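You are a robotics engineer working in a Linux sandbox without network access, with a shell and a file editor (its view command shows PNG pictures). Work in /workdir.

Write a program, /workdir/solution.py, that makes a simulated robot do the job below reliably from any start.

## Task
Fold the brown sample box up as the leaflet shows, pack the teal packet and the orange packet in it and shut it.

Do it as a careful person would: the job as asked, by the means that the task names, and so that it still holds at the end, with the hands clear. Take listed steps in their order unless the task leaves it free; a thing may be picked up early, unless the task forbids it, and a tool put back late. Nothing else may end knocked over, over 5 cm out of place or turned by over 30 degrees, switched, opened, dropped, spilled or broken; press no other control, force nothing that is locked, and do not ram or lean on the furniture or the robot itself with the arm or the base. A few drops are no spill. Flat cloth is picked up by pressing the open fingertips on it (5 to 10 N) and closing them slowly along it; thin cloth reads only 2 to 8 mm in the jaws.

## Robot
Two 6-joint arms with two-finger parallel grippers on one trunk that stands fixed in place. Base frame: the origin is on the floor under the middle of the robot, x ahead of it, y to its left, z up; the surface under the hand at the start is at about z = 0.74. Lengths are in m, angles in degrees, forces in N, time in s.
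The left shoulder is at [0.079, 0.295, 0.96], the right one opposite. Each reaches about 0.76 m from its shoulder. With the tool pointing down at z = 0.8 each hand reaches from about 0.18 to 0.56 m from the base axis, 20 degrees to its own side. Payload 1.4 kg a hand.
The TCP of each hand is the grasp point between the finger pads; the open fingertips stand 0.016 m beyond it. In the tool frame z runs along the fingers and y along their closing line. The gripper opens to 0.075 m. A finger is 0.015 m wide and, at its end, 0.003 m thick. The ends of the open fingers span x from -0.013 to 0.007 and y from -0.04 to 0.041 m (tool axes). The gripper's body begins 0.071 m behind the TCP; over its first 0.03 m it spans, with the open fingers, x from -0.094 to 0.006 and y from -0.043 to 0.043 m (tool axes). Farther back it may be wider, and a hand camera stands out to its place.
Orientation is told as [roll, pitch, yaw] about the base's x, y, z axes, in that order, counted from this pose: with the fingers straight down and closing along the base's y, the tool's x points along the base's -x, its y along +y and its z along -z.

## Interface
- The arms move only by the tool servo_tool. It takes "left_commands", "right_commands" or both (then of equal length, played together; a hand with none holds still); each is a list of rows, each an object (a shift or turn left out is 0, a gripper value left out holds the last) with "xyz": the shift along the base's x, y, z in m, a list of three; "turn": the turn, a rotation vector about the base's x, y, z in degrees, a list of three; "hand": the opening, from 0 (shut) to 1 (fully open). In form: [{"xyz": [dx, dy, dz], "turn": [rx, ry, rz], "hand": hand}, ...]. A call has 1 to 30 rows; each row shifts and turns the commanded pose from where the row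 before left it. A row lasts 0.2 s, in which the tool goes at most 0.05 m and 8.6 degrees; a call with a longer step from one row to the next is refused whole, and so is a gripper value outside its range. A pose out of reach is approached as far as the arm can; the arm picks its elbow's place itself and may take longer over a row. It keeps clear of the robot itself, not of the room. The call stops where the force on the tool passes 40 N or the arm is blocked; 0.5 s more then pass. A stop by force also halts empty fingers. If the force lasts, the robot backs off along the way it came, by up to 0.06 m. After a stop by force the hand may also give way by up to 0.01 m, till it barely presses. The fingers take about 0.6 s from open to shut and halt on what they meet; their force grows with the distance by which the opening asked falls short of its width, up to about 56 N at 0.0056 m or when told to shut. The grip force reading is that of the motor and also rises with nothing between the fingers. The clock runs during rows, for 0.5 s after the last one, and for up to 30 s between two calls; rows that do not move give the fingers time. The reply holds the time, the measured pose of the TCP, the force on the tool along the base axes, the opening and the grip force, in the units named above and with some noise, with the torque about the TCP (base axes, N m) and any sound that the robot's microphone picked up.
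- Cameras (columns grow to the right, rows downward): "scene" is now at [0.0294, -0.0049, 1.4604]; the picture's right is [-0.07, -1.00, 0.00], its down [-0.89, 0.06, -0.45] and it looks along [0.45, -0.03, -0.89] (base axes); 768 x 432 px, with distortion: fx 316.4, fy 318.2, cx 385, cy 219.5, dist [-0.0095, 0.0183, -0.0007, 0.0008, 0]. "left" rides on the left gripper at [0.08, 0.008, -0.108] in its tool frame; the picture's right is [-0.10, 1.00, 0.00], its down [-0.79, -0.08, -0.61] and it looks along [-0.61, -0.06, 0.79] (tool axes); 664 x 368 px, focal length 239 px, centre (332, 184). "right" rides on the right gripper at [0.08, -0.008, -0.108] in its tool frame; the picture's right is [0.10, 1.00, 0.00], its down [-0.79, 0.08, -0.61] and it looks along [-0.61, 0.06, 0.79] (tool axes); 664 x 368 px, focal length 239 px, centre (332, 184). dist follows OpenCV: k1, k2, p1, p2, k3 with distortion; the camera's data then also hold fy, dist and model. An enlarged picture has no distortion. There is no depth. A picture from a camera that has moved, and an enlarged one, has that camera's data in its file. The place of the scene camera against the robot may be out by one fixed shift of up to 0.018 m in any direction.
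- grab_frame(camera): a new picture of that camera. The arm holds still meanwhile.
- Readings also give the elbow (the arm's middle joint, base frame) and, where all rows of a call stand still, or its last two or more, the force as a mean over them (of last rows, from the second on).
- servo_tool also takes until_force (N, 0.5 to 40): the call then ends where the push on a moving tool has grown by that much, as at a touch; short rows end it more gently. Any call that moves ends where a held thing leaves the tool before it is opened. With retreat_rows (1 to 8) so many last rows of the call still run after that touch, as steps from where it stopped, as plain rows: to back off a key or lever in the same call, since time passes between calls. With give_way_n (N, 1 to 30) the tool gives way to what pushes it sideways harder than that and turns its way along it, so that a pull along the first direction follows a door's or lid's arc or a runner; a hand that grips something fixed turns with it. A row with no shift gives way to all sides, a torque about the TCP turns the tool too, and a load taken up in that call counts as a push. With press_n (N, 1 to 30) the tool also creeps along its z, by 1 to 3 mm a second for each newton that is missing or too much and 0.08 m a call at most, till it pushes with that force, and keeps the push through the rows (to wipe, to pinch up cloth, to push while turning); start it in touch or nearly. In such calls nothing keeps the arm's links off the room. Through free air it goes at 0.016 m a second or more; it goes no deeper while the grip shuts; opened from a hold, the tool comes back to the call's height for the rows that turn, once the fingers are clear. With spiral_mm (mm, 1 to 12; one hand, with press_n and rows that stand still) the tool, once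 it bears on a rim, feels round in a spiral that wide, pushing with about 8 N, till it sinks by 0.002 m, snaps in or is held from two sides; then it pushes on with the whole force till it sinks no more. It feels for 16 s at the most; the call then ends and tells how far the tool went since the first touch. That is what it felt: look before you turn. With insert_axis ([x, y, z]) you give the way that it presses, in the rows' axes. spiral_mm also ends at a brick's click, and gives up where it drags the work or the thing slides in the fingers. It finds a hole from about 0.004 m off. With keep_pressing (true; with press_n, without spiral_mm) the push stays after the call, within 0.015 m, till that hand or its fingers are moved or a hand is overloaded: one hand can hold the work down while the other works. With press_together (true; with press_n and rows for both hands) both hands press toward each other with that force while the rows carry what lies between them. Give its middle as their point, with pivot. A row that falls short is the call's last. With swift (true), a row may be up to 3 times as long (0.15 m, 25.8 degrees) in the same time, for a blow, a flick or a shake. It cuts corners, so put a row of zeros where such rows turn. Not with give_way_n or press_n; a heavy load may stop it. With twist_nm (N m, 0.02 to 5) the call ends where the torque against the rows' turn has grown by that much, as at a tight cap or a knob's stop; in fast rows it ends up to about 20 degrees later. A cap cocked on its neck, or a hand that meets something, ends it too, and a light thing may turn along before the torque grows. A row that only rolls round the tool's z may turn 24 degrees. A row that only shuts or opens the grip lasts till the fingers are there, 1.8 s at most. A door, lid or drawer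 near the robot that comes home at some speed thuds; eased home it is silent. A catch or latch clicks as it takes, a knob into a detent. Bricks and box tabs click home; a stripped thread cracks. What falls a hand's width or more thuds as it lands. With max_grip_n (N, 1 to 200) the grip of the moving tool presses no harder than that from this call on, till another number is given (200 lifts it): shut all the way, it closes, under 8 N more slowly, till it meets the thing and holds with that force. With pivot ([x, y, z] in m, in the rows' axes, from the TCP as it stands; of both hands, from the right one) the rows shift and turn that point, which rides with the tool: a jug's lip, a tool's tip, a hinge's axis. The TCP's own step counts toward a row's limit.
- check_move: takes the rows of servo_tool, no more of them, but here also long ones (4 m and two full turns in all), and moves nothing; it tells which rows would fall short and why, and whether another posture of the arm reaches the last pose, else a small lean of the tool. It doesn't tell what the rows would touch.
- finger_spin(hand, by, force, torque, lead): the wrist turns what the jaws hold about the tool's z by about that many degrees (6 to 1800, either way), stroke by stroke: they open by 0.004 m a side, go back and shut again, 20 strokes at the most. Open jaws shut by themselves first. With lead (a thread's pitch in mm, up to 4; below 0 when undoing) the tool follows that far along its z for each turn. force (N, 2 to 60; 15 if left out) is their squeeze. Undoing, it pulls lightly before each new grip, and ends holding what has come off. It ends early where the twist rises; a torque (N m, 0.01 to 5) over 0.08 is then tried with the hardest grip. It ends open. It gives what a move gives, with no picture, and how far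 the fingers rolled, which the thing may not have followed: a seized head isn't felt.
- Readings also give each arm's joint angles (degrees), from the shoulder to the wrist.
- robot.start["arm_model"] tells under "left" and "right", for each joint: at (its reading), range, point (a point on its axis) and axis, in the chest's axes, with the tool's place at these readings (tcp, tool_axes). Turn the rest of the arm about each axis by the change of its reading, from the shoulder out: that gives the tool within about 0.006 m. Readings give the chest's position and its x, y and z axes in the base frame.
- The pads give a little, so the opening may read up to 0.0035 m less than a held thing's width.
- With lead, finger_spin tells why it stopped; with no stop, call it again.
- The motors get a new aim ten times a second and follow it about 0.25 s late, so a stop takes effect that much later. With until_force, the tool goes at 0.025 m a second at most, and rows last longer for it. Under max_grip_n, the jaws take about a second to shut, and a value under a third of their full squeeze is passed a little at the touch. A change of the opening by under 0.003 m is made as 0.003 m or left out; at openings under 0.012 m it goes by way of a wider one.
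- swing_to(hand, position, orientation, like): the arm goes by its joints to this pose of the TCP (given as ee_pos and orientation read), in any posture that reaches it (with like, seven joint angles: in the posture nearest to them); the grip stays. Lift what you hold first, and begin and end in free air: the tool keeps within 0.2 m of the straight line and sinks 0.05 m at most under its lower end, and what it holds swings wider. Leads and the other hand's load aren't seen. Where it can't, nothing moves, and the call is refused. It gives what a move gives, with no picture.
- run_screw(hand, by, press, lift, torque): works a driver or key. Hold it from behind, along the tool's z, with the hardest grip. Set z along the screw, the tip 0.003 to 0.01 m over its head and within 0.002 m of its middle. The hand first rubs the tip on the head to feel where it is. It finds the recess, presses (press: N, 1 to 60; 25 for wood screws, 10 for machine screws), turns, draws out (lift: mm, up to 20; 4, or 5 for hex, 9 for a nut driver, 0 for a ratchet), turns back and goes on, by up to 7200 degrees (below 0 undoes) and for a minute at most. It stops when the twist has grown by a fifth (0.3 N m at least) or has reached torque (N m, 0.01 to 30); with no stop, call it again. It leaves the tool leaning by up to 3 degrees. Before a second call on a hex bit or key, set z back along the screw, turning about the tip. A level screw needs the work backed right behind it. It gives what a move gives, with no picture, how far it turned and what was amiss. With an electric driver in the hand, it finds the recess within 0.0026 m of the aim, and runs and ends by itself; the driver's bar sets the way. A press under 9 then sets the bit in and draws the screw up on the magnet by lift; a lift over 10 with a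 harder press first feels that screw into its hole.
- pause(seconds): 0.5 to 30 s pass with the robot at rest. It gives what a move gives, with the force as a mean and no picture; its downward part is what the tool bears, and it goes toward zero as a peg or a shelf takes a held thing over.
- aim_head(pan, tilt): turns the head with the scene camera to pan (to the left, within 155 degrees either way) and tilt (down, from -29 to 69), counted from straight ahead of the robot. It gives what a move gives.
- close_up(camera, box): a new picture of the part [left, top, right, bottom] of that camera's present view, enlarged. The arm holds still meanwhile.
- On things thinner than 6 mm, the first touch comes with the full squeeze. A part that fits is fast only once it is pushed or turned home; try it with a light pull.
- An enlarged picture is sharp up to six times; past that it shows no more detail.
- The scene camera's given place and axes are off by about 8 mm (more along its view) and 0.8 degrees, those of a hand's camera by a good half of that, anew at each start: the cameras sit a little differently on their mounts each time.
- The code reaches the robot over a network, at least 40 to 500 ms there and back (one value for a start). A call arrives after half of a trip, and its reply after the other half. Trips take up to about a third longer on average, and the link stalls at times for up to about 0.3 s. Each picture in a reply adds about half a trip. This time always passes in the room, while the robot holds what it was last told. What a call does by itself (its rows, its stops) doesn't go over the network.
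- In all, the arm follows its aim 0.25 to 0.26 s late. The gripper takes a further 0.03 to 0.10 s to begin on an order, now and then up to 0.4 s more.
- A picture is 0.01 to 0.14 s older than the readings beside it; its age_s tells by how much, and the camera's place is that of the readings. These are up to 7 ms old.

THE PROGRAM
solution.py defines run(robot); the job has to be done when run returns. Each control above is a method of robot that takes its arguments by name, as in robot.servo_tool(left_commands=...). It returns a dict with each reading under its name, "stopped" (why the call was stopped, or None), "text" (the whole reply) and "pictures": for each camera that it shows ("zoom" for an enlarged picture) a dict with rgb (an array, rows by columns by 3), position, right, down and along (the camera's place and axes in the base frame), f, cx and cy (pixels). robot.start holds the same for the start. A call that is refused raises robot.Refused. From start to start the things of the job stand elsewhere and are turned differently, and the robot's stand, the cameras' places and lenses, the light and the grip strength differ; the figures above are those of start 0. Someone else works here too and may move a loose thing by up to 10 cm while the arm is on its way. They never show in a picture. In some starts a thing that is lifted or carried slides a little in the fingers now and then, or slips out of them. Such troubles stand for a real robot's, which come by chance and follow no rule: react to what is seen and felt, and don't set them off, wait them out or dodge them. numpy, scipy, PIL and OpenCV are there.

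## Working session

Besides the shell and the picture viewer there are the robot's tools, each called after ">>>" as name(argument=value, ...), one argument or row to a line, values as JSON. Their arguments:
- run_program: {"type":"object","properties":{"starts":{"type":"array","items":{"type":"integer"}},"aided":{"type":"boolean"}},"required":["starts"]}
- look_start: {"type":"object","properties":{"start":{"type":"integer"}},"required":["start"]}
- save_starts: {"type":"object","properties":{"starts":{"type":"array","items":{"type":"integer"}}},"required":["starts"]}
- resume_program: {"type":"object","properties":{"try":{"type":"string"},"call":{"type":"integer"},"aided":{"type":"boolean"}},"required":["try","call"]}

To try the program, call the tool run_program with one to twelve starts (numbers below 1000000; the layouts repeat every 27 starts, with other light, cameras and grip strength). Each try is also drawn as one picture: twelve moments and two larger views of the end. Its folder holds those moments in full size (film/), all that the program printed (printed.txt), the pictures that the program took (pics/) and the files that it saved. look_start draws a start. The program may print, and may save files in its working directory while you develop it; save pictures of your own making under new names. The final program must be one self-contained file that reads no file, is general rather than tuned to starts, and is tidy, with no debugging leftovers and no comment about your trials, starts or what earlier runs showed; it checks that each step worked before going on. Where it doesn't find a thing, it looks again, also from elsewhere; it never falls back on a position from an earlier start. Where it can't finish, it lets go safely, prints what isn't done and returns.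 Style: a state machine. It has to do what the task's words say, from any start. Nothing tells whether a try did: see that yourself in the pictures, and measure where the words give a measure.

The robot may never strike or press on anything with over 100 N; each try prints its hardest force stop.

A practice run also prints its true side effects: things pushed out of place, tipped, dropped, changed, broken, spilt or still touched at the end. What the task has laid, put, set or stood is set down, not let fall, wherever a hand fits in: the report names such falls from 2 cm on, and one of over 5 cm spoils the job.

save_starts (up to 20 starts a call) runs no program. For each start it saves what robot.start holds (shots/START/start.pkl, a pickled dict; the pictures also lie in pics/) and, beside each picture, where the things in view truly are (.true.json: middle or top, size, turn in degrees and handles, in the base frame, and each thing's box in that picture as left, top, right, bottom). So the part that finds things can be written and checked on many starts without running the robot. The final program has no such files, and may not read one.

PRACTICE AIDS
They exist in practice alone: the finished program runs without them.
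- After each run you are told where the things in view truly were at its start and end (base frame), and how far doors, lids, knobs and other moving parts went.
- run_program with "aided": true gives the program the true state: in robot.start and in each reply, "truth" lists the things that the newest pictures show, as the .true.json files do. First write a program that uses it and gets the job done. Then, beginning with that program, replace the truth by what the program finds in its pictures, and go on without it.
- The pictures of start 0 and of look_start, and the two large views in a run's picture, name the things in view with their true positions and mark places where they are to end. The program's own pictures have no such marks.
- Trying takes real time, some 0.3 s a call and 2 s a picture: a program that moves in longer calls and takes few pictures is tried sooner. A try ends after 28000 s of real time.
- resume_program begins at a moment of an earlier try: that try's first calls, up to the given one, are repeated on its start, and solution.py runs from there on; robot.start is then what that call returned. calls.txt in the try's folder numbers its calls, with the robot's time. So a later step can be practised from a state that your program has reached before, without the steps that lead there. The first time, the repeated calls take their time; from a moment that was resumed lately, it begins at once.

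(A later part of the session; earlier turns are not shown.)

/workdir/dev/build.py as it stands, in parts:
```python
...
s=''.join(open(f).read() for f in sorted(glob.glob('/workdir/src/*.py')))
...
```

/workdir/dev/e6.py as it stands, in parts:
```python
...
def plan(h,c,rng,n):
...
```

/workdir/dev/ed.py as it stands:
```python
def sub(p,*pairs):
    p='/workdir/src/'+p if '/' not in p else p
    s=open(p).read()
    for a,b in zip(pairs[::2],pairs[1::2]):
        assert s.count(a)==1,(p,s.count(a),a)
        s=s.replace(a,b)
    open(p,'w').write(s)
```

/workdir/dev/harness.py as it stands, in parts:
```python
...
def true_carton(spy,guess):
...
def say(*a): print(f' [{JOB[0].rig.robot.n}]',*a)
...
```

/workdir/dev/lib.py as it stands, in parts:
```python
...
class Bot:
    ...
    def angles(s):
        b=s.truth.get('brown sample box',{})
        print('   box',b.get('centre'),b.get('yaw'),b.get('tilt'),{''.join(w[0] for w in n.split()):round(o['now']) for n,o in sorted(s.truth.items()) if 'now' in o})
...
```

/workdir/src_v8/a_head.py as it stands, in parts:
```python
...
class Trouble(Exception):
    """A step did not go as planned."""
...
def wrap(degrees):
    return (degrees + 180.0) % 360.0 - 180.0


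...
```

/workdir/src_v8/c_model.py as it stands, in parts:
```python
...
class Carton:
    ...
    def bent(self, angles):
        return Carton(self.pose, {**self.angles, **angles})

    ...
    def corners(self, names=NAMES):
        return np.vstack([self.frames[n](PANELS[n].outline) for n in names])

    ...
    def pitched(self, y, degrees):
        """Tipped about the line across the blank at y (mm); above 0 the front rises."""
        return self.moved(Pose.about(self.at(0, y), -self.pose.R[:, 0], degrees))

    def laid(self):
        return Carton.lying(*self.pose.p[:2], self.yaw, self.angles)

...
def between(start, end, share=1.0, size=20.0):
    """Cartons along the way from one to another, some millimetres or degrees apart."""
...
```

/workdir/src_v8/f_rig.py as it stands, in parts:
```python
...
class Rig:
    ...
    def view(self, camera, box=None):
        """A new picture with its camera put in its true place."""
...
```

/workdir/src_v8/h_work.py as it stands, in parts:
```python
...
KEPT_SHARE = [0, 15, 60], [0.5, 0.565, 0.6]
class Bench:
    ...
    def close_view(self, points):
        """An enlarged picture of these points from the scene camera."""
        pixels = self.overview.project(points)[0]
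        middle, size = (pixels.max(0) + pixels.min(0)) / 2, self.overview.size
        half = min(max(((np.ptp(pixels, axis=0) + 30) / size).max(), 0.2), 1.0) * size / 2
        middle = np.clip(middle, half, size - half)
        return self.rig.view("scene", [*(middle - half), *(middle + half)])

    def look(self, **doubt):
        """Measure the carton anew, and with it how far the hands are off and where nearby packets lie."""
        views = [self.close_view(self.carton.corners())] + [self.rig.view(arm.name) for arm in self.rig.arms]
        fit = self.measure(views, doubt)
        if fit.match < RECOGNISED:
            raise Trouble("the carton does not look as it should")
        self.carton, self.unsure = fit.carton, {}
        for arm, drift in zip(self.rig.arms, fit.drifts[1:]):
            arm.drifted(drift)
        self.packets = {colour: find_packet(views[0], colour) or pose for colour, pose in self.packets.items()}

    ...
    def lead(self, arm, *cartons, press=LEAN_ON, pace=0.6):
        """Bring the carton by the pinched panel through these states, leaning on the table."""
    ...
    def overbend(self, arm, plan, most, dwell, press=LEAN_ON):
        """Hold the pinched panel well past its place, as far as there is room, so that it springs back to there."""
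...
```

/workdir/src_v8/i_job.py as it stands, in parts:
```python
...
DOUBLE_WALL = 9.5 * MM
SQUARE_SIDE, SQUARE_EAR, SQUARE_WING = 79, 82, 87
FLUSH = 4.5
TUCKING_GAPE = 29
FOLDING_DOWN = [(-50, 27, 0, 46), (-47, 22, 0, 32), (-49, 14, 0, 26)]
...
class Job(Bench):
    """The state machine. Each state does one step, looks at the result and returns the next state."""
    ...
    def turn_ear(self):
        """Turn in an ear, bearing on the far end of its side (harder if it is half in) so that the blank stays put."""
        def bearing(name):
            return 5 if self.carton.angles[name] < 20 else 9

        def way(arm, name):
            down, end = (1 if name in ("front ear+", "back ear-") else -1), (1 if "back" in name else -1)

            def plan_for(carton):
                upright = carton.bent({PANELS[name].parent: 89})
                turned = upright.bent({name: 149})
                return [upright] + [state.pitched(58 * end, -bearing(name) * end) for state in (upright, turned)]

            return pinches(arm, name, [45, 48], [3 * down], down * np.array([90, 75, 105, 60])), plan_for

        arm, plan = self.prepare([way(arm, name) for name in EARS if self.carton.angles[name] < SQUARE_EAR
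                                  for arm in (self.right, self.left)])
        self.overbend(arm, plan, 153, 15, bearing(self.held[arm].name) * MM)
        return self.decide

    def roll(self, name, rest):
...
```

```bash
cd /workdir && cat dev/ed.py; cp -r src src_v8_backup 2>/dev/null; python3 - <<'EOF'
import sys; sys.path.insert(0,'dev')
from ed import sub
sub('src/h_work.py','''    def look(self, **doubt):
        """Measure the carton anew, and with it how far the hands are off and where nearby packets lie."""
        views = [self.close_view(self.carton.corners())] + [self.rig.view(arm.name) for arm in self.rig.arms]
''','''    def views(self):
        return [self.close_view(self.carton.corners())] + [self.rig.view(arm.name) for arm in self.rig.arms]

    def look(self, **doubt):
        """Measure the carton anew, and with it how far the hands are off and where nearby packets lie."""
        views = self.views()
''')
sub('src/i_job.py','''        """Turn in an ear, bearing on the far end of its side (harder if it is half in) so that the blank stays put."""
        def bearing(name):
            return 5 if self.carton.angles[name] < 20 else 9

''','''        """Turn in an ear by stages, bearing on the far end of its side so that the blank stays put."""
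''','''state.pitched(58 * end, -bearing(name) * end)''','''state.pitched(58 * end, -BEARING * end)''',
'''        self.overbend(arm, plan, 153, 15, bearing(self.held[arm].name) * MM)
        return self.decide
''','''        self.unsure = {self.held[arm].name: 40}
        for share in (0.27, 0.63, 1.0):
            self.lead(arm, *plan[1:2] * (share < 0.3), between(*plan[1:], share)[-1], press=BEARING * MM)
            self.check_swing(arm)
        self.overbend(arm, plan[2:], 153, 15, BEARING * MM)
        return self.decide

    def check_swing(self, arm):
        """If the blank has swung round with the pinched ear, swing it back, so that it is not let go off the table."""
        name, planned = self.held[arm].name, self.carton.laid()
        seen = measured(self.carton, self.views(), {"shift": 0.012, "turn": 5, name: 30}).carton
        swing = abs(wrap(seen.yaw - planned.yaw))
        if swing > 20:
            self.lead(arm, planned, planned.bent({name: KEPT_SHARE[1][0] * max(0.0, planned.angles[name] - swing)}), press=0)
            raise Trouble(f"the blank has swung round with its {name}")
''','''SQUARE_SIDE, SQUARE_EAR, SQUARE_WING = 79, 82, 87
''','''SQUARE_SIDE, SQUARE_EAR, SQUARE_WING = 79, 82, 87
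BEARING = 8
''')
sub('src/i_job.py','''        for share in (0.27, 0.63, 1.0):
            self.lead(arm, *plan[1:2] * (share < 0.3), between(*plan[1:], share)[-1], press=BEARING * MM)
''','''        self.lead(arm, plan[1], press=BEARING * MM)
        for share in (0.27, 0.63, 1.0):
            self.lead(arm, between(*plan[1:], share)[-1], press=BEARING * MM)
''')
EOF
cat > dev/x_ear.py <<'EOF'
_cs=Job.check_swing
_meas=measured
LAST=[None]
def measured(e,views,doubt):
    f=_meas(e,views,doubt);LAST[0]=f;return f
def check_swing(s,arm):
    p=s.carton;name=s.held[arm].name;t0=time.process_time()
    try: _cs(s,arm)
    finally:
        f=LAST[0];t=true_carton(s.rig.robot,p) if not 0 else p
        say('SWING',name,'plan',round(p.angles[name]),'seen',round(wrap(f.carton.yaw-p.yaw)),'true',round(wrap(t.yaw-p.yaw)),'ear',round(t.angles[name]),'tilt',round(t.tilt,1),'side',round(t.angles[PANELS[name].parent]),f'm={f.match:.2f}','cpu',round(time.process_time()-t0,1))
Job.check_swing=check_swing
EOF
python3 dev/build.py stop=raise_front maxt=6 x=dev/x_ear.py
```

```text
def sub(p,*pairs):
    p='/workdir/src/'+p if '/' not in p else p
    s=open(p).read()
    for a,b in zip(pairs[::2],pairs[1::2]):
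        assert s.count(a)==1,(p,s.count(a),a)
        s=s.replace(a,b)
    open(p,'w').write(s)
```

>>> run_program(
  starts=[161,112,134,77,110,127,111,74],
  aided=true,
)

```text
start 161: the program ran to its end; ended at 1033 s after 582 calls; force stops 0; side effects: none; picture: runs/106_start161/film.png
truly, at the start (base frame, m): brown sample box middle [0.472, -0.08, 0.741], turned 84.0 degrees; teal packet middle [0.3, 0.198, 0.749], turned 8.0 degrees; brown sample box inside top [0.471, -0.08, 0.743], turned 84.0 degrees; orange packet middle [0.539, 0.164, 0.749], turned -137.0 degrees; spool of white cord middle [0.45, 0.31, 0.763], turned 180.0 degrees; brown sample box right back ear middle [0.398, 0.024, 0.741], turned to 0.0 degrees (shut 90.0, open 0.0); brown sample box right lid wing middle [0.313, 0.022, 0.741], turned to 0.0 degrees (shut 90.0, open 0.0); brown sample box right side middle [0.483, 0.015, 0.741], turned to -0.0 degrees (shut 90.0, open 0.0); brown sample box lid middle [0.307, -0.062, 0.741], turned to -0.0 degrees (shut 90.0, open 0.0); brown sample box back wall middle [0.387, -0.071, 0.741], turned to -0.0 degrees (shut 90.0, open 0.0); brown sample box lid flap middle [0.232, -0.054, 0.741], turned to 0.0 degrees (shut 90.0, open 0.0); brown sample box right front ear middle [0.569, 0.005, 0.741], turned to -0.0 degrees (shut 90.0, open 0.0); brown sample box left lid wing middle [0.295, -0.146, 0.741], turned to 0.0 degrees (shut 90.0, open 0.0); brown sample box front wall middle [0.557, -0.089, 0.741], turned to -0.0 degrees (shut 90.0, open 0.0); brown sample box left back ear middle [0.377, -0.166, 0.741], turned to 0.0 degrees (shut 90.0, open 0.0); brown sample box wall top middle [0.585, -0.092,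 0.741], turned to -0.0 degrees (shut 90.0, open 0.0)
truly, at the end (base frame, m): brown sample box middle [0.419, -0.123, 0.742], turned -149.0 degrees; teal packet middle [0.3, 0.198, 0.749], turned 8.0 degrees; brown sample box inside top [0.42, -0.125, 0.743], turned -149.0 degrees; orange packet middle [0.538, 0.166, 0.749], turned -138.0 degrees; brown sample box right back ear middle [0.409, -0.196, 0.767], turned to 91.8 degrees (shut 90.0, open 0.0); brown sample box right side middle [0.356, -0.161, 0.766], turned to 86.0 degrees (shut 90.0, open 0.0); brown sample box back wall middle [0.463, -0.197, 0.741], turned to -0.3 degrees (shut 90.0, open 0.0); brown sample box right lid wing middle [0.433, -0.312, 0.74], turned to 0.6 degrees (shut 90.0, open 0.0); brown sample box left back ear middle [0.486, -0.15, 0.765], turned to 90.9 degrees (shut 90.0, open 0.0); brown sample box lid middle [0.504, -0.266, 0.74], turned to -1.2 degrees (shut 90.0, open 0.0); brown sample box right front ear middle [0.352, -0.097, 0.768], turned to 92.0 degrees (shut 90.0, open 0.0); brown sample box left side middle [0.48, -0.087, 0.766], turned to 91.9 degrees (shut 90.0, open 0.0); brown sample box lid flap middle [0.543, -0.331, 0.738], turned to 0.4 degrees (shut 90.0, open 0.0); brown sample box left lid wing middle [0.578, -0.225, 0.74], turned to 1.3 degrees (shut 90.0, open 0.0); brown sample box left front ear middle [0.425, -0.051, 0.765], turned to 88.6 degrees (shut 90.0, open 0.0); brown sample box front wall middle [0.375, -0.049, 0.742], turned to 0.3 degrees (shut 90.0, open 0.0)
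truly, parts that move: brown sample box right back ear turns from 90 (shut) to 0 (open) degrees: 0 at the start, -24 to 153.7 on the way, 91.8 at the end; brown sample box right lid wing turns from 90 (shut) to 0 (open) degrees: 0 at the start, 0 to 0.6 on the way, 0.6 at the end; brown sample box right side turns from 90 (shut) to 0 (open) degrees: -0 at the start, -0 to 143.2 on the way, 86 at the end; brown sample box lid turns from 90 (shut) to 0 (open) degrees: -0 at the start, -1.2 to 6.1 on the way, -1.2 at the end; brown sample box back wall turns from 90 (shut) to 0 (open) degrees: -0 at the start, -9.6 to 4.4 on the way, -0.3 at the end; brown sample box lid flap turns from 90 (shut) to 0 (open) degrees: 0 at the start, 0 to 0.5 on the way, 0.4 at the end; brown sample box right front ear turns from 90 (shut) to 0 (open) degrees: -0 at the start, -14.3 to 153.4 on the way, 92 at the end; brown sample box left lid wing turns from 90 (shut) to 0 (open) degrees: 0 at the start, 0 to 2 on the way, 1.3 at the end
TROUBLE [231] turn_ear: the blank has swung round with its back ear+ ['check_swing', 'check_swing']
TROUBLE [341] turn_ear: the blank has swung round with its back ear+ ['check_swing', 'check_swing']
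TROUBLE [432] turn_ear: the blank has swung round with its front ear- ['check_swing', 'check_swing']
TROUBLE [529] turn_ear: the blank has swung round with its front ear+ ['check_swing', 'check_swing']
TRUE [0.3, 0.9, 0.2, -0.3, -1.2, 0.4] [[-64.0, -331.0, 8.0], [-250.0, -178.0, 8.0]]
END 582 real=1646 survey calibrate first_sidex2 turn_round square_side turn_round first_side square_side turn_ear recover turn_earx2 recover turn_earx2 recover turn_earx2 recover turn_ear | ('(420,-117) yaw -148.1 s+=87 fe+=93 be+=91 s-=92 fe-=90 be-=90', 'gape', np.float64(180.0))

start 112: the program ran to its end; ended at 1129 s after 543 calls; force stops 0; side effects: none; picture: runs/106_start112/film.png
truly, at the start (base frame, m): brown sample box middle [0.395, -0.08, 0.741], turned 65.0 degrees; teal packet middle [0.339, 0.148, 0.749], turned -72.0 degrees; brown sample box inside top [0.393, -0.079, 0.743], turned 65.0 degrees; orange packet middle [0.447, 0.124, 0.749], turned -124.0 degrees; brown sample box right lid wing middle [0.277, 0.068, 0.741], turned to 0.0 degrees (shut 90.0, open 0.0); brown sample box left back ear middle [0.277, -0.13, 0.741], turned to 0.0 degrees (shut 90.0, open 0.0); brown sample box left side middle [0.354, -0.167, 0.741], turned to -0.0 degrees (shut 90.0, open 0.0); brown sample box right back ear middle [0.358, 0.043, 0.741], turned to 0.0 degrees (shut 90.0, open 0.0); brown sample box back wall middle [0.317, -0.044, 0.741], turned to -0.0 degrees (shut 90.0, open 0.0); brown sample box left lid wing middle [0.206, -0.085, 0.741], turned to 0.0 degrees (shut 90.0, open 0.0); spool of white cord middle [0.45, 0.26, 0.763], turned 180.0 degrees; brown sample box left front ear middle [0.433, -0.204, 0.741], turned to -0.0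 degrees (shut 90.0, open 0.0); brown sample box lid middle [0.244, -0.01, 0.741], turned to -0.0 degrees (shut 90.0, open 0.0); brown sample box lid flap middle [0.175, 0.023, 0.741], turned to -0.0 degrees (shut 90.0, open 0.0); brown sample box right side middle [0.435, 0.007, 0.741], turned to -0.0 degrees (shut 90.0, open 0.0); brown sample box front wall middle [0.472, -0.116, 0.741], turned to -0.0 degrees (shut 90.0, open 0.0)
truly, at the end (base frame, m): brown sample box middle [0.417, -0.147, 0.742], turned -157.0 degrees; teal packet middle [0.339, 0.148, 0.749], turned -72.0 degrees; brown sample box inside top [0.417, -0.149, 0.743], turned -157.0 degrees; orange packet middle [0.447, 0.124, 0.749], turned -124.0 degrees; brown sample box right back ear middle [0.395, -0.217, 0.768], turned to 93.9 degrees (shut 90.0, open 0.0); brown sample box right lid wing middle [0.404, -0.336, 0.739], turned to 0.5 degrees (shut 90.0, open 0.0); brown sample box right side middle [0.349, -0.175, 0.766], turned to 85.3 degrees (shut 90.0, open 0.0); brown sample box back wall middle [0.45, -0.226, 0.742], turned to -0.5 degrees (shut 90.0, open 0.0); brown sample box lid middle [0.481, -0.301, 0.74], turned to -1.4 degrees (shut 90.0, open 0.0); brown sample box left back ear middle [0.479, -0.183, 0.766], turned to 92.7 degrees (shut 90.0, open 0.0); brown sample box right front ear middle [0.354, -0.111, 0.768], turned to 91.9 degrees (shut 90.0, open 0.0); brown sample box lid flap middle [0.51, -0.37, 0.737], turned to 0.2 degrees (shut 90.0, open 0.0); brown sample box left side middle [0.482, -0.12, 0.766], turned to 90.9 degrees (shut 90.0, open 0.0); brown sample box left lid wing middle [0.56, -0.27, 0.74], turned to 0.9 degrees (shut 90.0, open 0.0); brown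 sample box left front ear middle [0.433, -0.078, 0.766], turned to 90.6 degrees (shut 90.0, open 0.0); brown sample box front wall middle [0.384, -0.068, 0.742], turned to 0.4 degrees (shut 90.0, open 0.0)
truly, parts that move: brown sample box right lid wing turns from 90 (shut) to 0 (open) degrees: 0 at the start, 0 to 0.5 on the way, 0.5 at the end; brown sample box left back ear turns from 90 (shut) to 0 (open) degrees: 0 at the start, -40.4 to 155.2 on the way, 92.7 at the end; brown sample box left side turns from 90 (shut) to 0 (open) degrees: -0 at the start, -0 to 151.2 on the way, 90.9 at the end; brown sample box right back ear turns from 90 (shut) to 0 (open) degrees: 0 at the start, -23.3 to 157.2 on the way, 93.9 at the end; brown sample box back wall turns from 90 (shut) to 0 (open) degrees: -0 at the start, -5.1 to 5.1 on the way, -0.5 at the end; brown sample box left lid wing turns from 90 (shut) to 0 (open) degrees: 0 at the start, 0 to 1 on the way, 0.9 at the end; brown sample box left front ear turns from 90 (shut) to 0 (open) degrees: -0 at the start, -39.9 to 151.4 on the way, 90.6 at the end; brown sample box lid turns from 90 (shut) to 0 (open) degrees: -0 at the start, -1.4 to 1.7 on the way, -1.4 at the end
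TROUBLE [259] turn_ear: the blank has swung round with its back ear+ ['check_swing', 'check_swing']
TROUBLE [355] turn_ear: the blank has swung round with its back ear+ ['check_swing', 'check_swing']
TROUBLE [492] turn_ear: the blank has swung round with its front ear+ ['check_swing', 'check_swing']
TRUE [0.4, 0.7, 0.2, -0.5, -1.4, 0.2] [[-39.0, -310.0, 8.0], [-131.0, -250.0, 8.0]]
END 543 real=1726 survey calibrate first_sidex2 turn_round square_side turn_round first_side square_side turn_ear recover turn_earx2 recover turn_earx3 recover turn_ear | ('(412,-156) yaw -159.3 s+=86 fe+=94 be+=93 s-=91 fe-=92 be-=92', 'gape', np.float64(180.0))

start 134: the program ran to its end; ended at 785 s after 411 calls; force stops 0; side effects: none; picture: runs/106_start134/film.png
truly, at the start (base frame, m): brown sample box middle [0.472, -0.08, 0.741], turned 84.0 degrees; teal packet middle [0.3, 0.198, 0.749], turned 8.0 degrees; brown sample box inside top [0.471, -0.08, 0.743], turned 84.0 degrees; orange packet middle [0.539, 0.164, 0.749], turned -137.0 degrees; brown sample box left lid wing middle [0.295, -0.146, 0.741], turned to 0.0 degrees (shut 90.0, open 0.0); brown sample box lid middle [0.307, -0.062, 0.741], turned to -0.0 degrees (shut 90.0, open 0.0); spool of white cord middle [0.45, 0.31, 0.763], turned 180.0 degrees; brown sample box left back ear middle [0.377, -0.166, 0.741], turned to 0.0 degrees (shut 90.0, open 0.0); brown sample box back wall middle [0.387, -0.071, 0.741], turned to -0.0 degrees (shut 90.0, open 0.0); brown sample box lid flap middle [0.232, -0.054, 0.741], turned to 0.0 degrees (shut 90.0, open 0.0); brown sample box right lid wing middle [0.313, 0.022, 0.741], turned to 0.0 degrees (shut 90.0, open 0.0); brown sample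 box left side middle [0.462, -0.175, 0.741], turned to -0.0 degrees (shut 90.0, open 0.0); brown sample box right back ear middle [0.398, 0.024, 0.741], turned to 0.0 degrees (shut 90.0, open 0.0); brown sample box right side middle [0.483, 0.015, 0.741], turned to -0.0 degrees (shut 90.0, open 0.0); brown sample box left front ear middle [0.549, -0.185, 0.741], turned to -0.0 degrees (shut 90.0, open 0.0); brown sample box front wall middle [0.557, -0.089, 0.741], turned to -0.0 degrees (shut 90.0, open 0.0)
truly, at the end (base frame, m): brown sample box middle [0.414, -0.064, 0.742], turned 178.0 degrees; teal packet middle [0.3, 0.198, 0.749], turned 8.0 degrees; brown sample box inside top [0.414, -0.065, 0.743], turned 178.0 degrees; orange packet middle [0.539, 0.164, 0.749], turned -137.0 degrees; brown sample box right lid wing middle [0.325, -0.23, 0.741], turned to 0.3 degrees (shut 90.0, open 0.0); brown sample box lid middle [0.41, -0.23, 0.741], turned to -0.3 degrees (shut 90.0, open 0.0); brown sample box right back ear middle [0.366, -0.121, 0.768], turned to 88.3 degrees (shut 90.0, open 0.0); brown sample box back wall middle [0.412, -0.149, 0.742], turned to -0.0 degrees (shut 90.0, open 0.0); brown sample box lid flap middle [0.408, -0.306, 0.741], turned to 0.5 degrees (shut 90.0, open 0.0); brown sample box left back ear middle [0.459, -0.121, 0.767], turned to 95.3 degrees (shut 90.0, open 0.0); brown sample box left lid wing middle [0.494, -0.235, 0.742], turned to 1.2 degrees (shut 90.0, open 0.0); brown sample box right side middle [0.341, -0.062, 0.766], turned to 85.0 degrees (shut 90.0, open 0.0); brown sample box left side middle [0.487, -0.066, 0.766], turned to 86.9 degrees (shut 90.0, open 0.0); brown sample box right front ear middle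 [0.372, -0.004, 0.768], turned to 89.1 degrees (shut 90.0, open 0.0); brown sample box left front ear middle [0.46, -0.01, 0.767], turned to 95.6 degrees (shut 90.0, open 0.0); brown sample box front wall middle [0.417, 0.022, 0.742], turned to 0.8 degrees (shut 90.0, open 0.0)
truly, parts that move: brown sample box left lid wing turns from 90 (shut) to 0 (open) degrees: 0 at the start, 0 to 1.2 on the way, 1.2 at the end; brown sample box lid turns from 90 (shut) to 0 (open) degrees: -0 at the start, -0.3 to 6.4 on the way, -0.3 at the end; brown sample box left back ear turns from 90 (shut) to 0 (open) degrees: 0 at the start, -31.9 to 158.8 on the way, 95.3 at the end; brown sample box back wall turns from 90 (shut) to 0 (open) degrees: -0 at the start, -9 to 5.7 on the way, -0 at the end; brown sample box lid flap turns from 90 (shut) to 0 (open) degrees: 0 at the start, 0 to 0.5 on the way, 0.5 at the end; brown sample box right lid wing turns from 90 (shut) to 0 (open) degrees: 0 at the start, 0 to 0.4 on the way, 0.3 at the end; brown sample box left side turns from 90 (shut) to 0 (open) degrees: -0 at the start, -0 to 149.2 on the way, 86.9 at the end; brown sample box right back ear turns from 90 (shut) to 0 (open) degrees: 0 at the start, -11.9 to 148 on the way, 88.3 at the end
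TROUBLE [221] turn_ear: the blank has swung round with its back ear+ ['check_swing', 'check_swing']
TRUE [0.8, 0.2, 0.1, -0.0, -0.3, 0.5] [[118.0, -252.0, 8.0], [-122.0, -221.0, 8.0]]
END 411 real=1246 survey calibrate first_sidex2 turn_round square_side turn_round first_side square_side turn_ear recover turn_earx4 | ('(415,-56) yaw 179.5 s+=85 fe+=89 be+=86 s-=88 fe-=97 be-=94', 'gape', np.float64(180.0))

start 77: the program ran to its end; ended at 879 s after 469 calls; force stops 0; side effects: none; picture: runs/106_start77/film.png
truly, at the start (base frame, m): brown sample box middle [0.487, -0.067, 0.741], turned 58.0 degrees; teal packet middle [0.31, 0.184, 0.749], turned 74.0 degrees; brown sample box inside top [0.485, -0.066, 0.743], turned 58.0 degrees; orange packet middle [0.458, 0.167, 0.749], turned -11.0 degrees; spool of white cord middle [0.4, 0.26, 0.763], turned -180.0 degrees; brown sample box right lid wing middle [0.387, 0.094, 0.741], turned to 0.0 degrees (shut 90.0, open 0.0); brown sample box lid flap middle [0.28, 0.06, 0.741], turned to 0.0 degrees (shut 90.0, open 0.0); brown sample box right back ear middle [0.464, 0.059, 0.741], turned to 0.0 degrees (shut 90.0, open 0.0); brown sample box lid middle [0.345, 0.02, 0.741], turned to -0.0 degrees (shut 90.0, open 0.0); brown sample box back wall middle [0.414, -0.022, 0.741], turned to -0.0 degrees (shut 90.0, open 0.0); blue shorts middle [0.444, 0.531, 0.773], its own corners (two of the hem, then the upper outer ends) [[0.398, 0.541, 0.741], [0.407, 0.412, 0.741], [0.511, 0.413, 0.746], [0.537, 0.561, 0.742]], the middle of its top edge [0.464, 0.455, 0.741], 18% lying open; brown sample box right side middle [0.537, 0.015, 0.741], turned to -0.0 degrees (shut 90.0, open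 0.0); brown sample box left lid wing middle [0.298, -0.05, 0.741], turned to 0.0 degrees (shut 90.0, open 0.0); brown sample box left back ear middle [0.364, -0.104, 0.741], turned to 0.0 degrees (shut 90.0, open 0.0); brown sample box left front ear middle [0.511, -0.194, 0.741], turned to -0.0 degrees (shut 90.0, open 0.0); brown sample box right front ear middle [0.611, -0.031, 0.741], turned to -0.0 degrees (shut 90.0, open 0.0)
truly, at the end (base frame, m): brown sample box middle [0.413, -0.116, 0.742], turned -77.0 degrees; teal packet middle [0.31, 0.184, 0.749], turned 74.0 degrees; brown sample box inside top [0.414, -0.115, 0.743], turned -77.0 degrees; orange packet middle [0.452, 0.173, 0.749], turned -19.0 degrees; brown sample box left side middle [0.396, -0.046, 0.766], turned to 89.7 degrees (shut 90.0, open 0.0); brown sample box left back ear middle [0.458, -0.059, 0.766], turned to 92.2 degrees (shut 90.0, open 0.0); brown sample box left front ear middle [0.345, -0.088, 0.766], turned to 88.6 degrees (shut 90.0, open 0.0); brown sample box left lid wing middle [0.557, 0.006, 0.742], turned to 1.3 degrees (shut 90.0, open 0.0); brown sample box back wall middle [0.496, -0.096, 0.742], turned to 0.0 degrees (shut 90.0, open 0.0); brown sample box right back ear middle [0.48, -0.149, 0.769], turned to 90.9 degrees (shut 90.0, open 0.0); brown sample box lid middle [0.574, -0.077, 0.742], turned to -0.1 degrees (shut 90.0, open 0.0); brown sample box right front ear middle [0.368, -0.173, 0.769], turned to 93.9 degrees (shut 90.0, open 0.0); brown sample box front wall middle [0.329, -0.136, 0.742], turned to 0.7 degrees (shut 90.0, open 0.0); brown sample box right side middle [0.43, -0.188, 0.765], turned to 83.1 degrees (shut 90.0, open 0.0); brown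 sample box wall top middle [0.302, -0.142, 0.742], turned to 0.7 degrees (shut 90.0, open 0.0); spool of white cord middle [0.4, 0.26, 0.763], turned -180.0 degrees
truly, parts that move: brown sample box right lid wing turns from 90 (shut) to 0 (open) degrees: 0 at the start, 0 to 0.3 on the way, 0.3 at the end; brown sample box lid flap turns from 90 (shut) to 0 (open) degrees: 0 at the start, 0 to 0.6 on the way, 0.5 at the end; brown sample box right back ear turns from 90 (shut) to 0 (open) degrees: 0 at the start, -36.2 to 152.2 on the way, 90.9 at the end; brown sample box lid turns from 90 (shut) to 0 (open) degrees: -0 at the start, -0.1 to 5.4 on the way, -0.1 at the end; brown sample box back wall turns from 90 (shut) to 0 (open) degrees: -0 at the start, -8.4 to 5.5 on the way, 0 at the end; brown sample box right side turns from 90 (shut) to 0 (open) degrees: -0 at the start, -0 to 140.8 on the way, 83.1 at the end; brown sample box left lid wing turns from 90 (shut) to 0 (open) degrees: 0 at the start, 0 to 1.4 on the way, 1.3 at the end; brown sample box left back ear turns from 90 (shut) to 0 (open) degrees: 0 at the start, -43.7 to 155.9 on the way, 92.2 at the end
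TROUBLE [251] turn_ear: the blank has swung round with its back ear+ ['check_swing', 'check_swing']
TROUBLE [417] turn_ear: the blank has swung round with its front ear- ['check_swing', 'check_swing']
TRUE [0.7, 0.7, 0.5, 0.0, -0.1, 0.5] [[-306.0, -26.0, 8.0], [-259.0, 108.0, 8.0]]
END 469 real=1428 survey calibrate first_sidex3 turn_round square_side turn_round first_side square_side turn_ear recover turn_earx4 recover turn_ear | ('(414,-105) yaw -75.0 s+=83 fe+=96 be+=90 s-=90 fe-=90 be-=90', 'gape', np.float64(180.0))

start 110: the program ran to its end; ended at 1019 s after 510 calls; force stops 0; side effects: none; picture: runs/106_start110/film.png
truly, at the start (base frame, m): brown sample box middle [0.452, -0.204, 0.741], turned -88.0 degrees; teal packet middle [0.411, 0.045, 0.749], turned -56.0 degrees; brown sample box inside top [0.453, -0.204, 0.743], turned -88.0 degrees; orange packet middle [0.56, -0.015, 0.749], turned 22.0 degrees; spool of white cord middle [0.55, 0.16, 0.763], turned 180.0 degrees; brown sample box left front ear middle [0.361, -0.112, 0.741], turned to -0.0 degrees (shut 90.0, open 0.0); brown sample box left side middle [0.448, -0.108, 0.741], turned to -0.0 degrees (shut 90.0, open 0.0); brown sample box right front ear middle [0.368, -0.303, 0.741], turned to -0.0 degrees (shut 90.0, open 0.0); brown sample box left back ear middle [0.533, -0.105, 0.741], turned to 0.0 degrees (shut 90.0, open 0.0); brown sample box wall top middle [0.339, -0.209, 0.741], turned to -0.0 degrees (shut 90.0, open 0.0); brown sample box front wall middle [0.366, -0.207, 0.741], turned to -0.0 degrees (shut 90.0, open 0.0); brown sample box inner wall middle [0.312, -0.21, 0.741], turned to -0.0 degrees (shut 90.0, open 0.0); brown sample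 box right side middle [0.455, -0.3, 0.741], turned to -0.0 degrees (shut 90.0, open 0.0); brown sample box left lid wing middle [0.617, -0.113, 0.741], turned to 0.0 degrees (shut 90.0, open 0.0); brown sample box back wall middle [0.537, -0.201, 0.741], turned to -0.0 degrees (shut 90.0, open 0.0); brown sample box right back ear middle [0.541, -0.296, 0.741], turned to 0.0 degrees (shut 90.0, open 0.0)
truly, at the end (base frame, m): brown sample box middle [0.423, -0.209, 0.742], turned 165.0 degrees; teal packet middle [0.411, 0.045, 0.749], turned -56.0 degrees; brown sample box inside top [0.423, -0.21, 0.743], turned 165.0 degrees; orange packet middle [0.56, -0.015, 0.749], turned 22.0 degrees; brown sample box left back ear middle [0.454, -0.273, 0.767], turned to 97.1 degrees (shut 90.0, open 0.0); brown sample box back wall middle [0.401, -0.291, 0.742], turned to 0.0 degrees (shut 90.0, open 0.0); brown sample box right back ear middle [0.366, -0.251, 0.765], turned to 94.1 degrees (shut 90.0, open 0.0); brown sample box lid middle [0.38, -0.369, 0.741], turned to -0.2 degrees (shut 90.0, open 0.0); brown sample box left lid wing middle [0.461, -0.394, 0.742], turned to 0.5 degrees (shut 90.0, open 0.0); brown sample box left side middle [0.494, -0.227, 0.766], turned to 86.4 degrees (shut 90.0, open 0.0); brown sample box right lid wing middle [0.298, -0.35, 0.742], turned to 1.2 degrees (shut 90.0, open 0.0); brown sample box right side middle [0.354, -0.19, 0.766], turned to 90.7 degrees (shut 90.0, open 0.0); brown sample box lid flap middle [0.361, -0.442, 0.741], turned to 0.2 degrees (shut 90.0, open 0.0); brown sample box left front ear middle [0.48, -0.166, 0.767], turned to 95.8 degrees (shut 90.0, open 0.0); brown sample box right front ear middle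 [0.397, -0.143, 0.765], turned to 93.5 degrees (shut 90.0, open 0.0); brown sample box front wall middle [0.445, -0.126, 0.742], turned to 1.0 degrees (shut 90.0, open 0.0)
truly, parts that move: brown sample box left front ear turns from 90 (shut) to 0 (open) degrees: -0 at the start, -15 to 159.9 on the way, 95.8 at the end; brown sample box left side turns from 90 (shut) to 0 (open) degrees: -0 at the start, -0 to 143.6 on the way, 86.4 at the end; brown sample box right front ear turns from 90 (shut) to 0 (open) degrees: -0 at the start, -37.3 to 156.2 on the way, 93.5 at the end; brown sample box left back ear turns from 90 (shut) to 0 (open) degrees: 0 at the start, -16.2 to 161.7 on the way, 97.1 at the end; brown sample box wall top turns from 90 (shut) to 0 (open) degrees: -0 at the start, -0 to 0.1 on the way, 0 at the end; brown sample box front wall turns from 90 (shut) to 0 (open) degrees: -0 at the start, -1.2 to 3.3 on the way, 1 at the end; brown sample box inner wall turns from 90 (shut) to 0 (open) degrees: -0 at the start, -0 to -0 on the way, -0 at the end; brown sample box right side turns from 90 (shut) to 0 (open) degrees: -0 at the start, -0 to 150.6 on the way, 90.7 at the end
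TROUBLE [233] turn_ear: the blank has swung round with its back ear+ ['check_swing', 'check_swing']
TROUBLE [331] turn_ear: the blank has swung round with its front ear- ['check_swing', 'check_swing']
TRUE [1.0, 0.0, -0.0, 0.0, -0.2, 0.2] [[70.0, -236.0, 8.0], [-89.0, -215.0, 8.0]]
END 510 real=1564 survey calibrate first_sidex2 second_side square_sidex2 turn_ear recover turn_earx2 recover turn_earx3 | ('(420,-201) yaw 165.5 s+=91 fe+=94 be+=93 s-=87 fe-=99 be-=97', 'gape', np.float64(180.0))

start 127: the program ran to its end; ended at 988 s after 523 calls; force stops 0; side effects: none; picture: runs/106_start127/film.png
truly, at the start (base frame, m): brown sample box middle [0.267, -0.008, 0.741], turned -96.0 degrees; teal packet middle [0.292, 0.202, 0.749], turned 68.0 degrees; brown sample box inside top [0.268, -0.008, 0.743], turned -96.0 degrees; orange packet middle [0.509, 0.177, 0.749], turned 118.0 degrees; spool of white cord middle [0.4, 0.26, 0.763], turned -180.0 degrees; brown sample box right side middle [0.257, -0.103, 0.741], turned to -0.0 degrees (shut 90.0, open 0.0); brown sample box front wall middle [0.181, 0.001, 0.741], turned to -0.0 degrees (shut 90.0, open 0.0); brown sample box back wall middle [0.352, -0.017, 0.741], turned to -0.0 degrees (shut 90.0, open 0.0); brown sample box left side middle [0.276, 0.087, 0.741], turned to -0.0 degrees (shut 90.0, open 0.0); brown sample box right back ear middle [0.342, -0.112, 0.741], turned to 0.0 degrees (shut 90.0, open 0.0); brown sample box right front ear middle [0.17, -0.094, 0.741], turned to -0.0 degrees (shut 90.0, open 0.0); brown sample box left back ear middle [0.361, 0.078, 0.741], turned to 0.0 degrees (shut 90.0, open 0.0); brown sample box left front ear middle [0.189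, 0.096, 0.741], turned to -0.0 degrees (shut 90.0, open 0.0); brown sample box lid middle [0.432, -0.025, 0.741], turned to -0.0 degrees (shut 90.0, open 0.0); brown sample box right lid wing middle [0.426, -0.109, 0.741], turned to 0.0 degrees (shut 90.0, open 0.0); brown sample box left lid wing middle [0.443, 0.059, 0.741], turned to 0.0 degrees (shut 90.0, open 0.0)
truly, at the end (base frame, m): brown sample box middle [0.376, -0.104, 0.742], turned -168.0 degrees; teal packet middle [0.292, 0.202, 0.749], turned 68.0 degrees; brown sample box inside top [0.376, -0.106, 0.743], turned -168.0 degrees; orange packet middle [0.509, 0.177, 0.749], turned 118.0 degrees; brown sample box right back ear middle [0.345, -0.171, 0.766], turned to 89.3 degrees (shut 90.0, open 0.0); brown sample box back wall middle [0.394, -0.188, 0.742], turned to 0.5 degrees (shut 90.0, open 0.0); brown sample box left back ear middle [0.434, -0.152, 0.768], turned to 86.8 degrees (shut 90.0, open 0.0); brown sample box lid middle [0.411, -0.266, 0.741], turned to -0.5 degrees (shut 90.0, open 0.0); brown sample box right side middle [0.306, -0.119, 0.766], turned to 89.9 degrees (shut 90.0, open 0.0); brown sample box right lid wing middle [0.329, -0.287, 0.742], turned to 1.2 degrees (shut 90.0, open 0.0); brown sample box left side middle [0.448, -0.088, 0.766], turned to 85.2 degrees (shut 90.0, open 0.0); brown sample box left lid wing middle [0.494, -0.251, 0.742], turned to 0.7 degrees (shut 90.0, open 0.0); brown sample box lid flap middle [0.427, -0.34, 0.741], turned to 0.4 degrees (shut 90.0, open 0.0); brown sample box right front ear middle [0.322, -0.055, 0.766], turned to 87.3 degrees (shut 90.0, open 0.0); brown sample box left front ear middle [0.407, -0.037, 0.769], turned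 to 89.3 degrees (shut 90.0, open 0.0); brown sample box front wall middle [0.358, -0.02, 0.742], turned to -1.1 degrees (shut 90.0, open 0.0)
truly, parts that move: brown sample box right side turns from 90 (shut) to 0 (open) degrees: -0 at the start, -0 to 149.1 on the way, 89.9 at the end; brown sample box front wall turns from 90 (shut) to 0 (open) degrees: -0 at the start, -2.1 to 2.6 on the way, -1.1 at the end; brown sample box back wall turns from 90 (shut) to 0 (open) degrees: -0 at the start, -4.6 to 6.3 on the way, 0.5 at the end; brown sample box left side turns from 90 (shut) to 0 (open) degrees: -0 at the start, -0 to 142.2 on the way, 85.2 at the end; brown sample box right back ear turns from 90 (shut) to 0 (open) degrees: 0 at the start, -30.9 to 149.7 on the way, 89.3 at the end; brown sample box right front ear turns from 90 (shut) to 0 (open) degrees: -0 at the start, -30.4 to 145.9 on the way, 87.3 at the end; brown sample box left back ear turns from 90 (shut) to 0 (open) degrees: 0 at the start, -12.3 to 145.8 on the way, 86.8 at the end; brown sample box left front ear turns from 90 (shut) to 0 (open) degrees: -0 at the start, -12.1 to 149.5 on the way, 89.3 at the end
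TROUBLE [230] turn_ear: the blank has swung round with its back ear+ ['check_swing', 'check_swing']
TROUBLE [325] turn_ear: the blank has swung round with its back ear+ ['check_swing', 'check_swing']
TROUBLE [419] turn_ear: the blank has swung round with its front ear- ['check_swing', 'check_swing']
TRUE [-1.1, 1.0, 0.1, 0.5, -0.5, 0.4] [[17.0, -310.0, 8.0], [-188.0, -235.0, 8.0]]
END 523 real=1616 survey calibrate first_sidex3 second_side square_sidex2 turn_ear recover turn_earx2 recover turn_earx2 recover turn_earx2 | ('(380,-95) yaw -166.7 s+=90 fe+=89 be+=89 s-=85 fe-=90 be-=85', 'gape', np.float64(180.0))

start 111: the program ran to its end; ended at 819 s after 389 calls; force stops 0; side effects: none; picture: runs/106_start111/film.png
truly, at the start (base frame, m): brown sample box middle [0.485, -0.128, 0.741], turned -106.0 degrees; teal packet middle [0.51, 0.064, 0.749], turned 50.0 degrees; brown sample box inside top [0.487, -0.128, 0.743], turned -106.0 degrees; orange packet middle [0.336, 0.138, 0.749], turned 67.0 degrees; brown sample box right front ear middle [0.375, -0.196, 0.741], turned to -0.0 degrees (shut 90.0, open 0.0); brown sample box right side middle [0.459, -0.22, 0.741], turned to -0.0 degrees (shut 90.0, open 0.0); brown sample box front wall middle [0.403, -0.104, 0.741], turned to -0.0 degrees (shut 90.0, open 0.0); brown sample box wall top middle [0.376, -0.097, 0.741], turned to -0.0 degrees (shut 90.0, open 0.0); brown sample box inner wall middle [0.35, -0.089, 0.741], turned to 0.0 degrees (shut 90.0, open 0.0); blue shorts middle [0.544, 0.48, 0.773], its own corners (two of the hem, then the upper outer ends) [[0.498, 0.491, 0.741], [0.507, 0.362, 0.741], [0.612, 0.362, 0.746], [0.637, 0.511, 0.742]], the middle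 of its top edge [0.564, 0.405, 0.741], 18% lying open; brown sample box right back ear middle [0.541, -0.243, 0.741], turned to 0.0 degrees (shut 90.0, open 0.0); brown sample box left front ear middle [0.427, -0.012, 0.741], turned to -0.0 degrees (shut 90.0, open 0.0); brown sample box back wall middle [0.568, -0.151, 0.741], turned to -0.0 degrees (shut 90.0, open 0.0); brown sample box left side middle [0.511, -0.036, 0.741], turned to -0.0 degrees (shut 90.0, open 0.0); brown sample box right lid wing middle [0.625, -0.255, 0.741], turned to 0.0 degrees (shut 90.0, open 0.0); brown sample box left back ear middle [0.593, -0.059, 0.741], turned to 0.0 degrees (shut 90.0, open 0.0)
truly, at the end (base frame, m): brown sample box middle [0.473, -0.159, 0.742], turned 179.0 degrees; teal packet middle [0.51, 0.064, 0.749], turned 50.0 degrees; brown sample box inside top [0.473, -0.16, 0.743], turned 179.0 degrees; orange packet middle [0.336, 0.138, 0.749], turned 67.0 degrees; brown sample box left back ear middle [0.518, -0.215, 0.767], turned to 95.8 degrees (shut 90.0, open 0.0); brown sample box back wall middle [0.471, -0.244, 0.742], turned to -0.0 degrees (shut 90.0, open 0.0); brown sample box right back ear middle [0.427, -0.215, 0.765], turned to 91.7 degrees (shut 90.0, open 0.0); brown sample box lid middle [0.47, -0.325, 0.741], turned to -0.1 degrees (shut 90.0, open 0.0); brown sample box left lid wing middle [0.555, -0.329, 0.742], turned to 0.4 degrees (shut 90.0, open 0.0); brown sample box right lid wing middle [0.385, -0.326, 0.742], turned to 1.3 degrees (shut 90.0, open 0.0); brown sample box lid flap middle [0.469, -0.401, 0.741], turned to 0.4 degrees (shut 90.0, open 0.0); brown sample box left side middle [0.546, -0.16, 0.766], turned to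 86.0 degrees (shut 90.0, open 0.0); brown sample box right side middle [0.401, -0.157, 0.766], turned to 90.1 degrees (shut 90.0, open 0.0); brown sample box left front ear middle [0.518, -0.104, 0.767], turned to 94.9 degrees (shut 90.0, open 0.0); brown sample box right front ear middle [0.432, -0.099, 0.765], turned to 88.5 degrees (shut 90.0, open 0.0); brown sample box front wall middle [0.474, -0.073, 0.742], turned to 1.0 degrees (shut 90.0, open 0.0)
truly, parts that move: brown sample box right front ear turns from 90 (shut) to 0 (open) degrees: -0 at the start, -34 to 148.2 on the way, 88.5 at the end; brown sample box right side turns from 90 (shut) to 0 (open) degrees: -0 at the start, -0 to 149.9 on the way, 90.1 at the end; brown sample box front wall turns from 90 (shut) to 0 (open) degrees: -0 at the start, -0 to 5.5 on the way, 1 at the end; brown sample box wall top turns from 90 (shut) to 0 (open) degrees: -0 at the start, -0 to 1.3 on the way, 1.1 at the end; brown sample box inner wall turns from 90 (shut) to 0 (open) degrees: 0 at the start, 0 to 0 on the way, -0 at the end; brown sample box right back ear turns from 90 (shut) to 0 (open) degrees: 0 at the start, -34.6 to 153.3 on the way, 91.7 at the end; brown sample box left front ear turns from 90 (shut) to 0 (open) degrees: -0 at the start, -13.9 to 158.6 on the way, 94.9 at the end; brown sample box back wall turns from 90 (shut) to 0 (open) degrees: -0 at the start, -3.1 to 5 on the way, -0 at the end
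TRUE [1.0, 1.1, -0.0, -0.0, -0.1, 0.4] [[-44.0, -222.0, 8.0], [131.0, -293.0, 8.0]]
END 389 real=1276 survey calibrate first_sidex2 second_side square_sidex2 turn_earx4 | ('(463,-157) yaw 179.2 s+=90 fe+=90 be+=91 s-=87 fe-=96 be-=95', 'gape', np.float64(180.0))

start 74: the program ran to its end; ended at 726 s after 357 calls; force stops 0; side effects: none; picture: runs/106_start74/film.png
truly, at the start (base frame, m): brown sample box middle [0.476, -0.149, 0.741], turned -100.0 degrees; teal packet middle [0.585, 0.105, 0.749], turned 104.0 degrees; brown sample box inside top [0.478, -0.15, 0.743], turned -100.0 degrees; orange packet middle [0.398, 0.093, 0.749], turned -174.0 degrees; brown sample box right front ear middle [0.374, -0.229, 0.741], turned to -0.0 degrees (shut 90.0, open 0.0); brown sample box wall top middle [0.364, -0.131, 0.741], turned to -0.0 degrees (shut 90.0, open 0.0); brown sample box inner wall middle [0.338, -0.126, 0.741], turned to -0.0 degrees (shut 90.0, open 0.0); brown sample box front wall middle [0.391, -0.135, 0.741], turned to -0.0 degrees (shut 90.0, open 0.0); brown sample box right side middle [0.46, -0.244, 0.741], turned to -0.0 degrees (shut 90.0, open 0.0); brown sample box left front ear middle [0.405, -0.041, 0.741], turned to -0.0 degrees (shut 90.0, open 0.0); blue shorts middle [0.594, 0.48, 0.773], its own corners (two of the hem, then the upper outer ends) [[0.548, 0.491, 0.741], [0.557, 0.362, 0.741], [0.662, 0.362, 0.746], [0.687, 0.51, 0.742]], the middle of its top edge [0.614, 0.405, 0.741], 18% lying open; brown sample box right back ear middle [0.544, -0.258, 0.741], turned to 0.0 degrees (shut 90.0, open 0.0); brown sample box left side middle [0.492, -0.055, 0.741], turned to -0.0 degrees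 (shut 90.0, open 0.0); brown sample box back wall middle [0.56, -0.164, 0.741], turned to -0.0 degrees (shut 90.0, open 0.0); brown sample box left back ear middle [0.576, -0.069, 0.741], turned to 0.0 degrees (shut 90.0, open 0.0); brown sample box right lid wing middle [0.629, -0.261, 0.741], turned to 0.0 degrees (shut 90.0, open 0.0)
truly, at the end (base frame, m): brown sample box middle [0.467, -0.153, 0.742], turned 164.0 degrees; teal packet middle [0.585, 0.105, 0.749], turned 104.0 degrees; brown sample box inside top [0.467, -0.155, 0.743], turned 164.0 degrees; orange packet middle [0.398, 0.093, 0.749], turned -174.0 degrees; brown sample box lid middle [0.42, -0.313, 0.741], turned to -0.2 degrees (shut 90.0, open 0.0); brown sample box left back ear middle [0.496, -0.22, 0.767], turned to 95.4 degrees (shut 90.0, open 0.0); brown sample box left lid wing middle [0.501, -0.339, 0.742], turned to 0.3 degrees (shut 90.0, open 0.0); brown sample box back wall middle [0.443, -0.236, 0.742], turned to -0.1 degrees (shut 90.0, open 0.0); brown sample box right back ear middle [0.407, -0.196, 0.766], turned to 90.9 degrees (shut 90.0, open 0.0); brown sample box lid flap middle [0.399, -0.386, 0.741], turned to 0.4 degrees (shut 90.0, open 0.0); brown sample box right lid wing middle [0.338, -0.292, 0.742], turned to 1.3 degrees (shut 90.0, open 0.0); brown sample box left side middle [0.537, -0.174, 0.766], turned to 86.8 degrees (shut 90.0, open 0.0); brown sample box right side middle [0.398, -0.133, 0.766], turned to 88.4 degrees (shut 90.0, open 0.0); brown sample box left front ear middle [0.525, -0.112, 0.767], turned to 94.2 degrees (shut 90.0, open 0.0); brown sample box right front ear middle [0.442, -0.087, 0.766], turned to 92.5 degrees (shut 90.0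, open 0.0); brown sample box front wall middle [0.491, -0.071, 0.742], turned to 0.8 degrees (shut 90.0, open 0.0)
truly, parts that move: brown sample box right front ear turns from 90 (shut) to 0 (open) degrees: -0 at the start, -24.4 to 154.6 on the way, 92.5 at the end; brown sample box wall top turns from 90 (shut) to 0 (open) degrees: -0 at the start, -0 to 0.2 on the way, 0.1 at the end; brown sample box inner wall turns from 90 (shut) to 0 (open) degrees: -0 at the start, -0 to -0 on the way, 0 at the end; brown sample box front wall turns from 90 (shut) to 0 (open) degrees: -0 at the start, -0 to 5.4 on the way, 0.8 at the end; brown sample box right side turns from 90 (shut) to 0 (open) degrees: -0 at the start, -0 to 146.8 on the way, 88.4 at the end; brown sample box left front ear turns from 90 (shut) to 0 (open) degrees: -0 at the start, -17.5 to 157.5 on the way, 94.2 at the end; brown sample box right back ear turns from 90 (shut) to 0 (open) degrees: 0 at the start, -24.8 to 152.1 on the way, 90.9 at the end; brown sample box left side turns from 90 (shut) to 0 (open) degrees: -0 at the start, -0 to 144.2 on the way, 86.8 at the end
TRUE [0.8, 0.1, 0.0, -0.1, -0.2, 0.4] [[-42.0, -284.0, 8.0], [134.0, -219.0, 8.0]]
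END 357 real=1166 survey calibrate first_sidex2 second_side square_sidex2 turn_earx4 | ('(464,-155) yaw 163.4 s+=88 fe+=93 be+=89 s-=88 fe-=95 be-=95', 'gape', np.float64(180.0))
```

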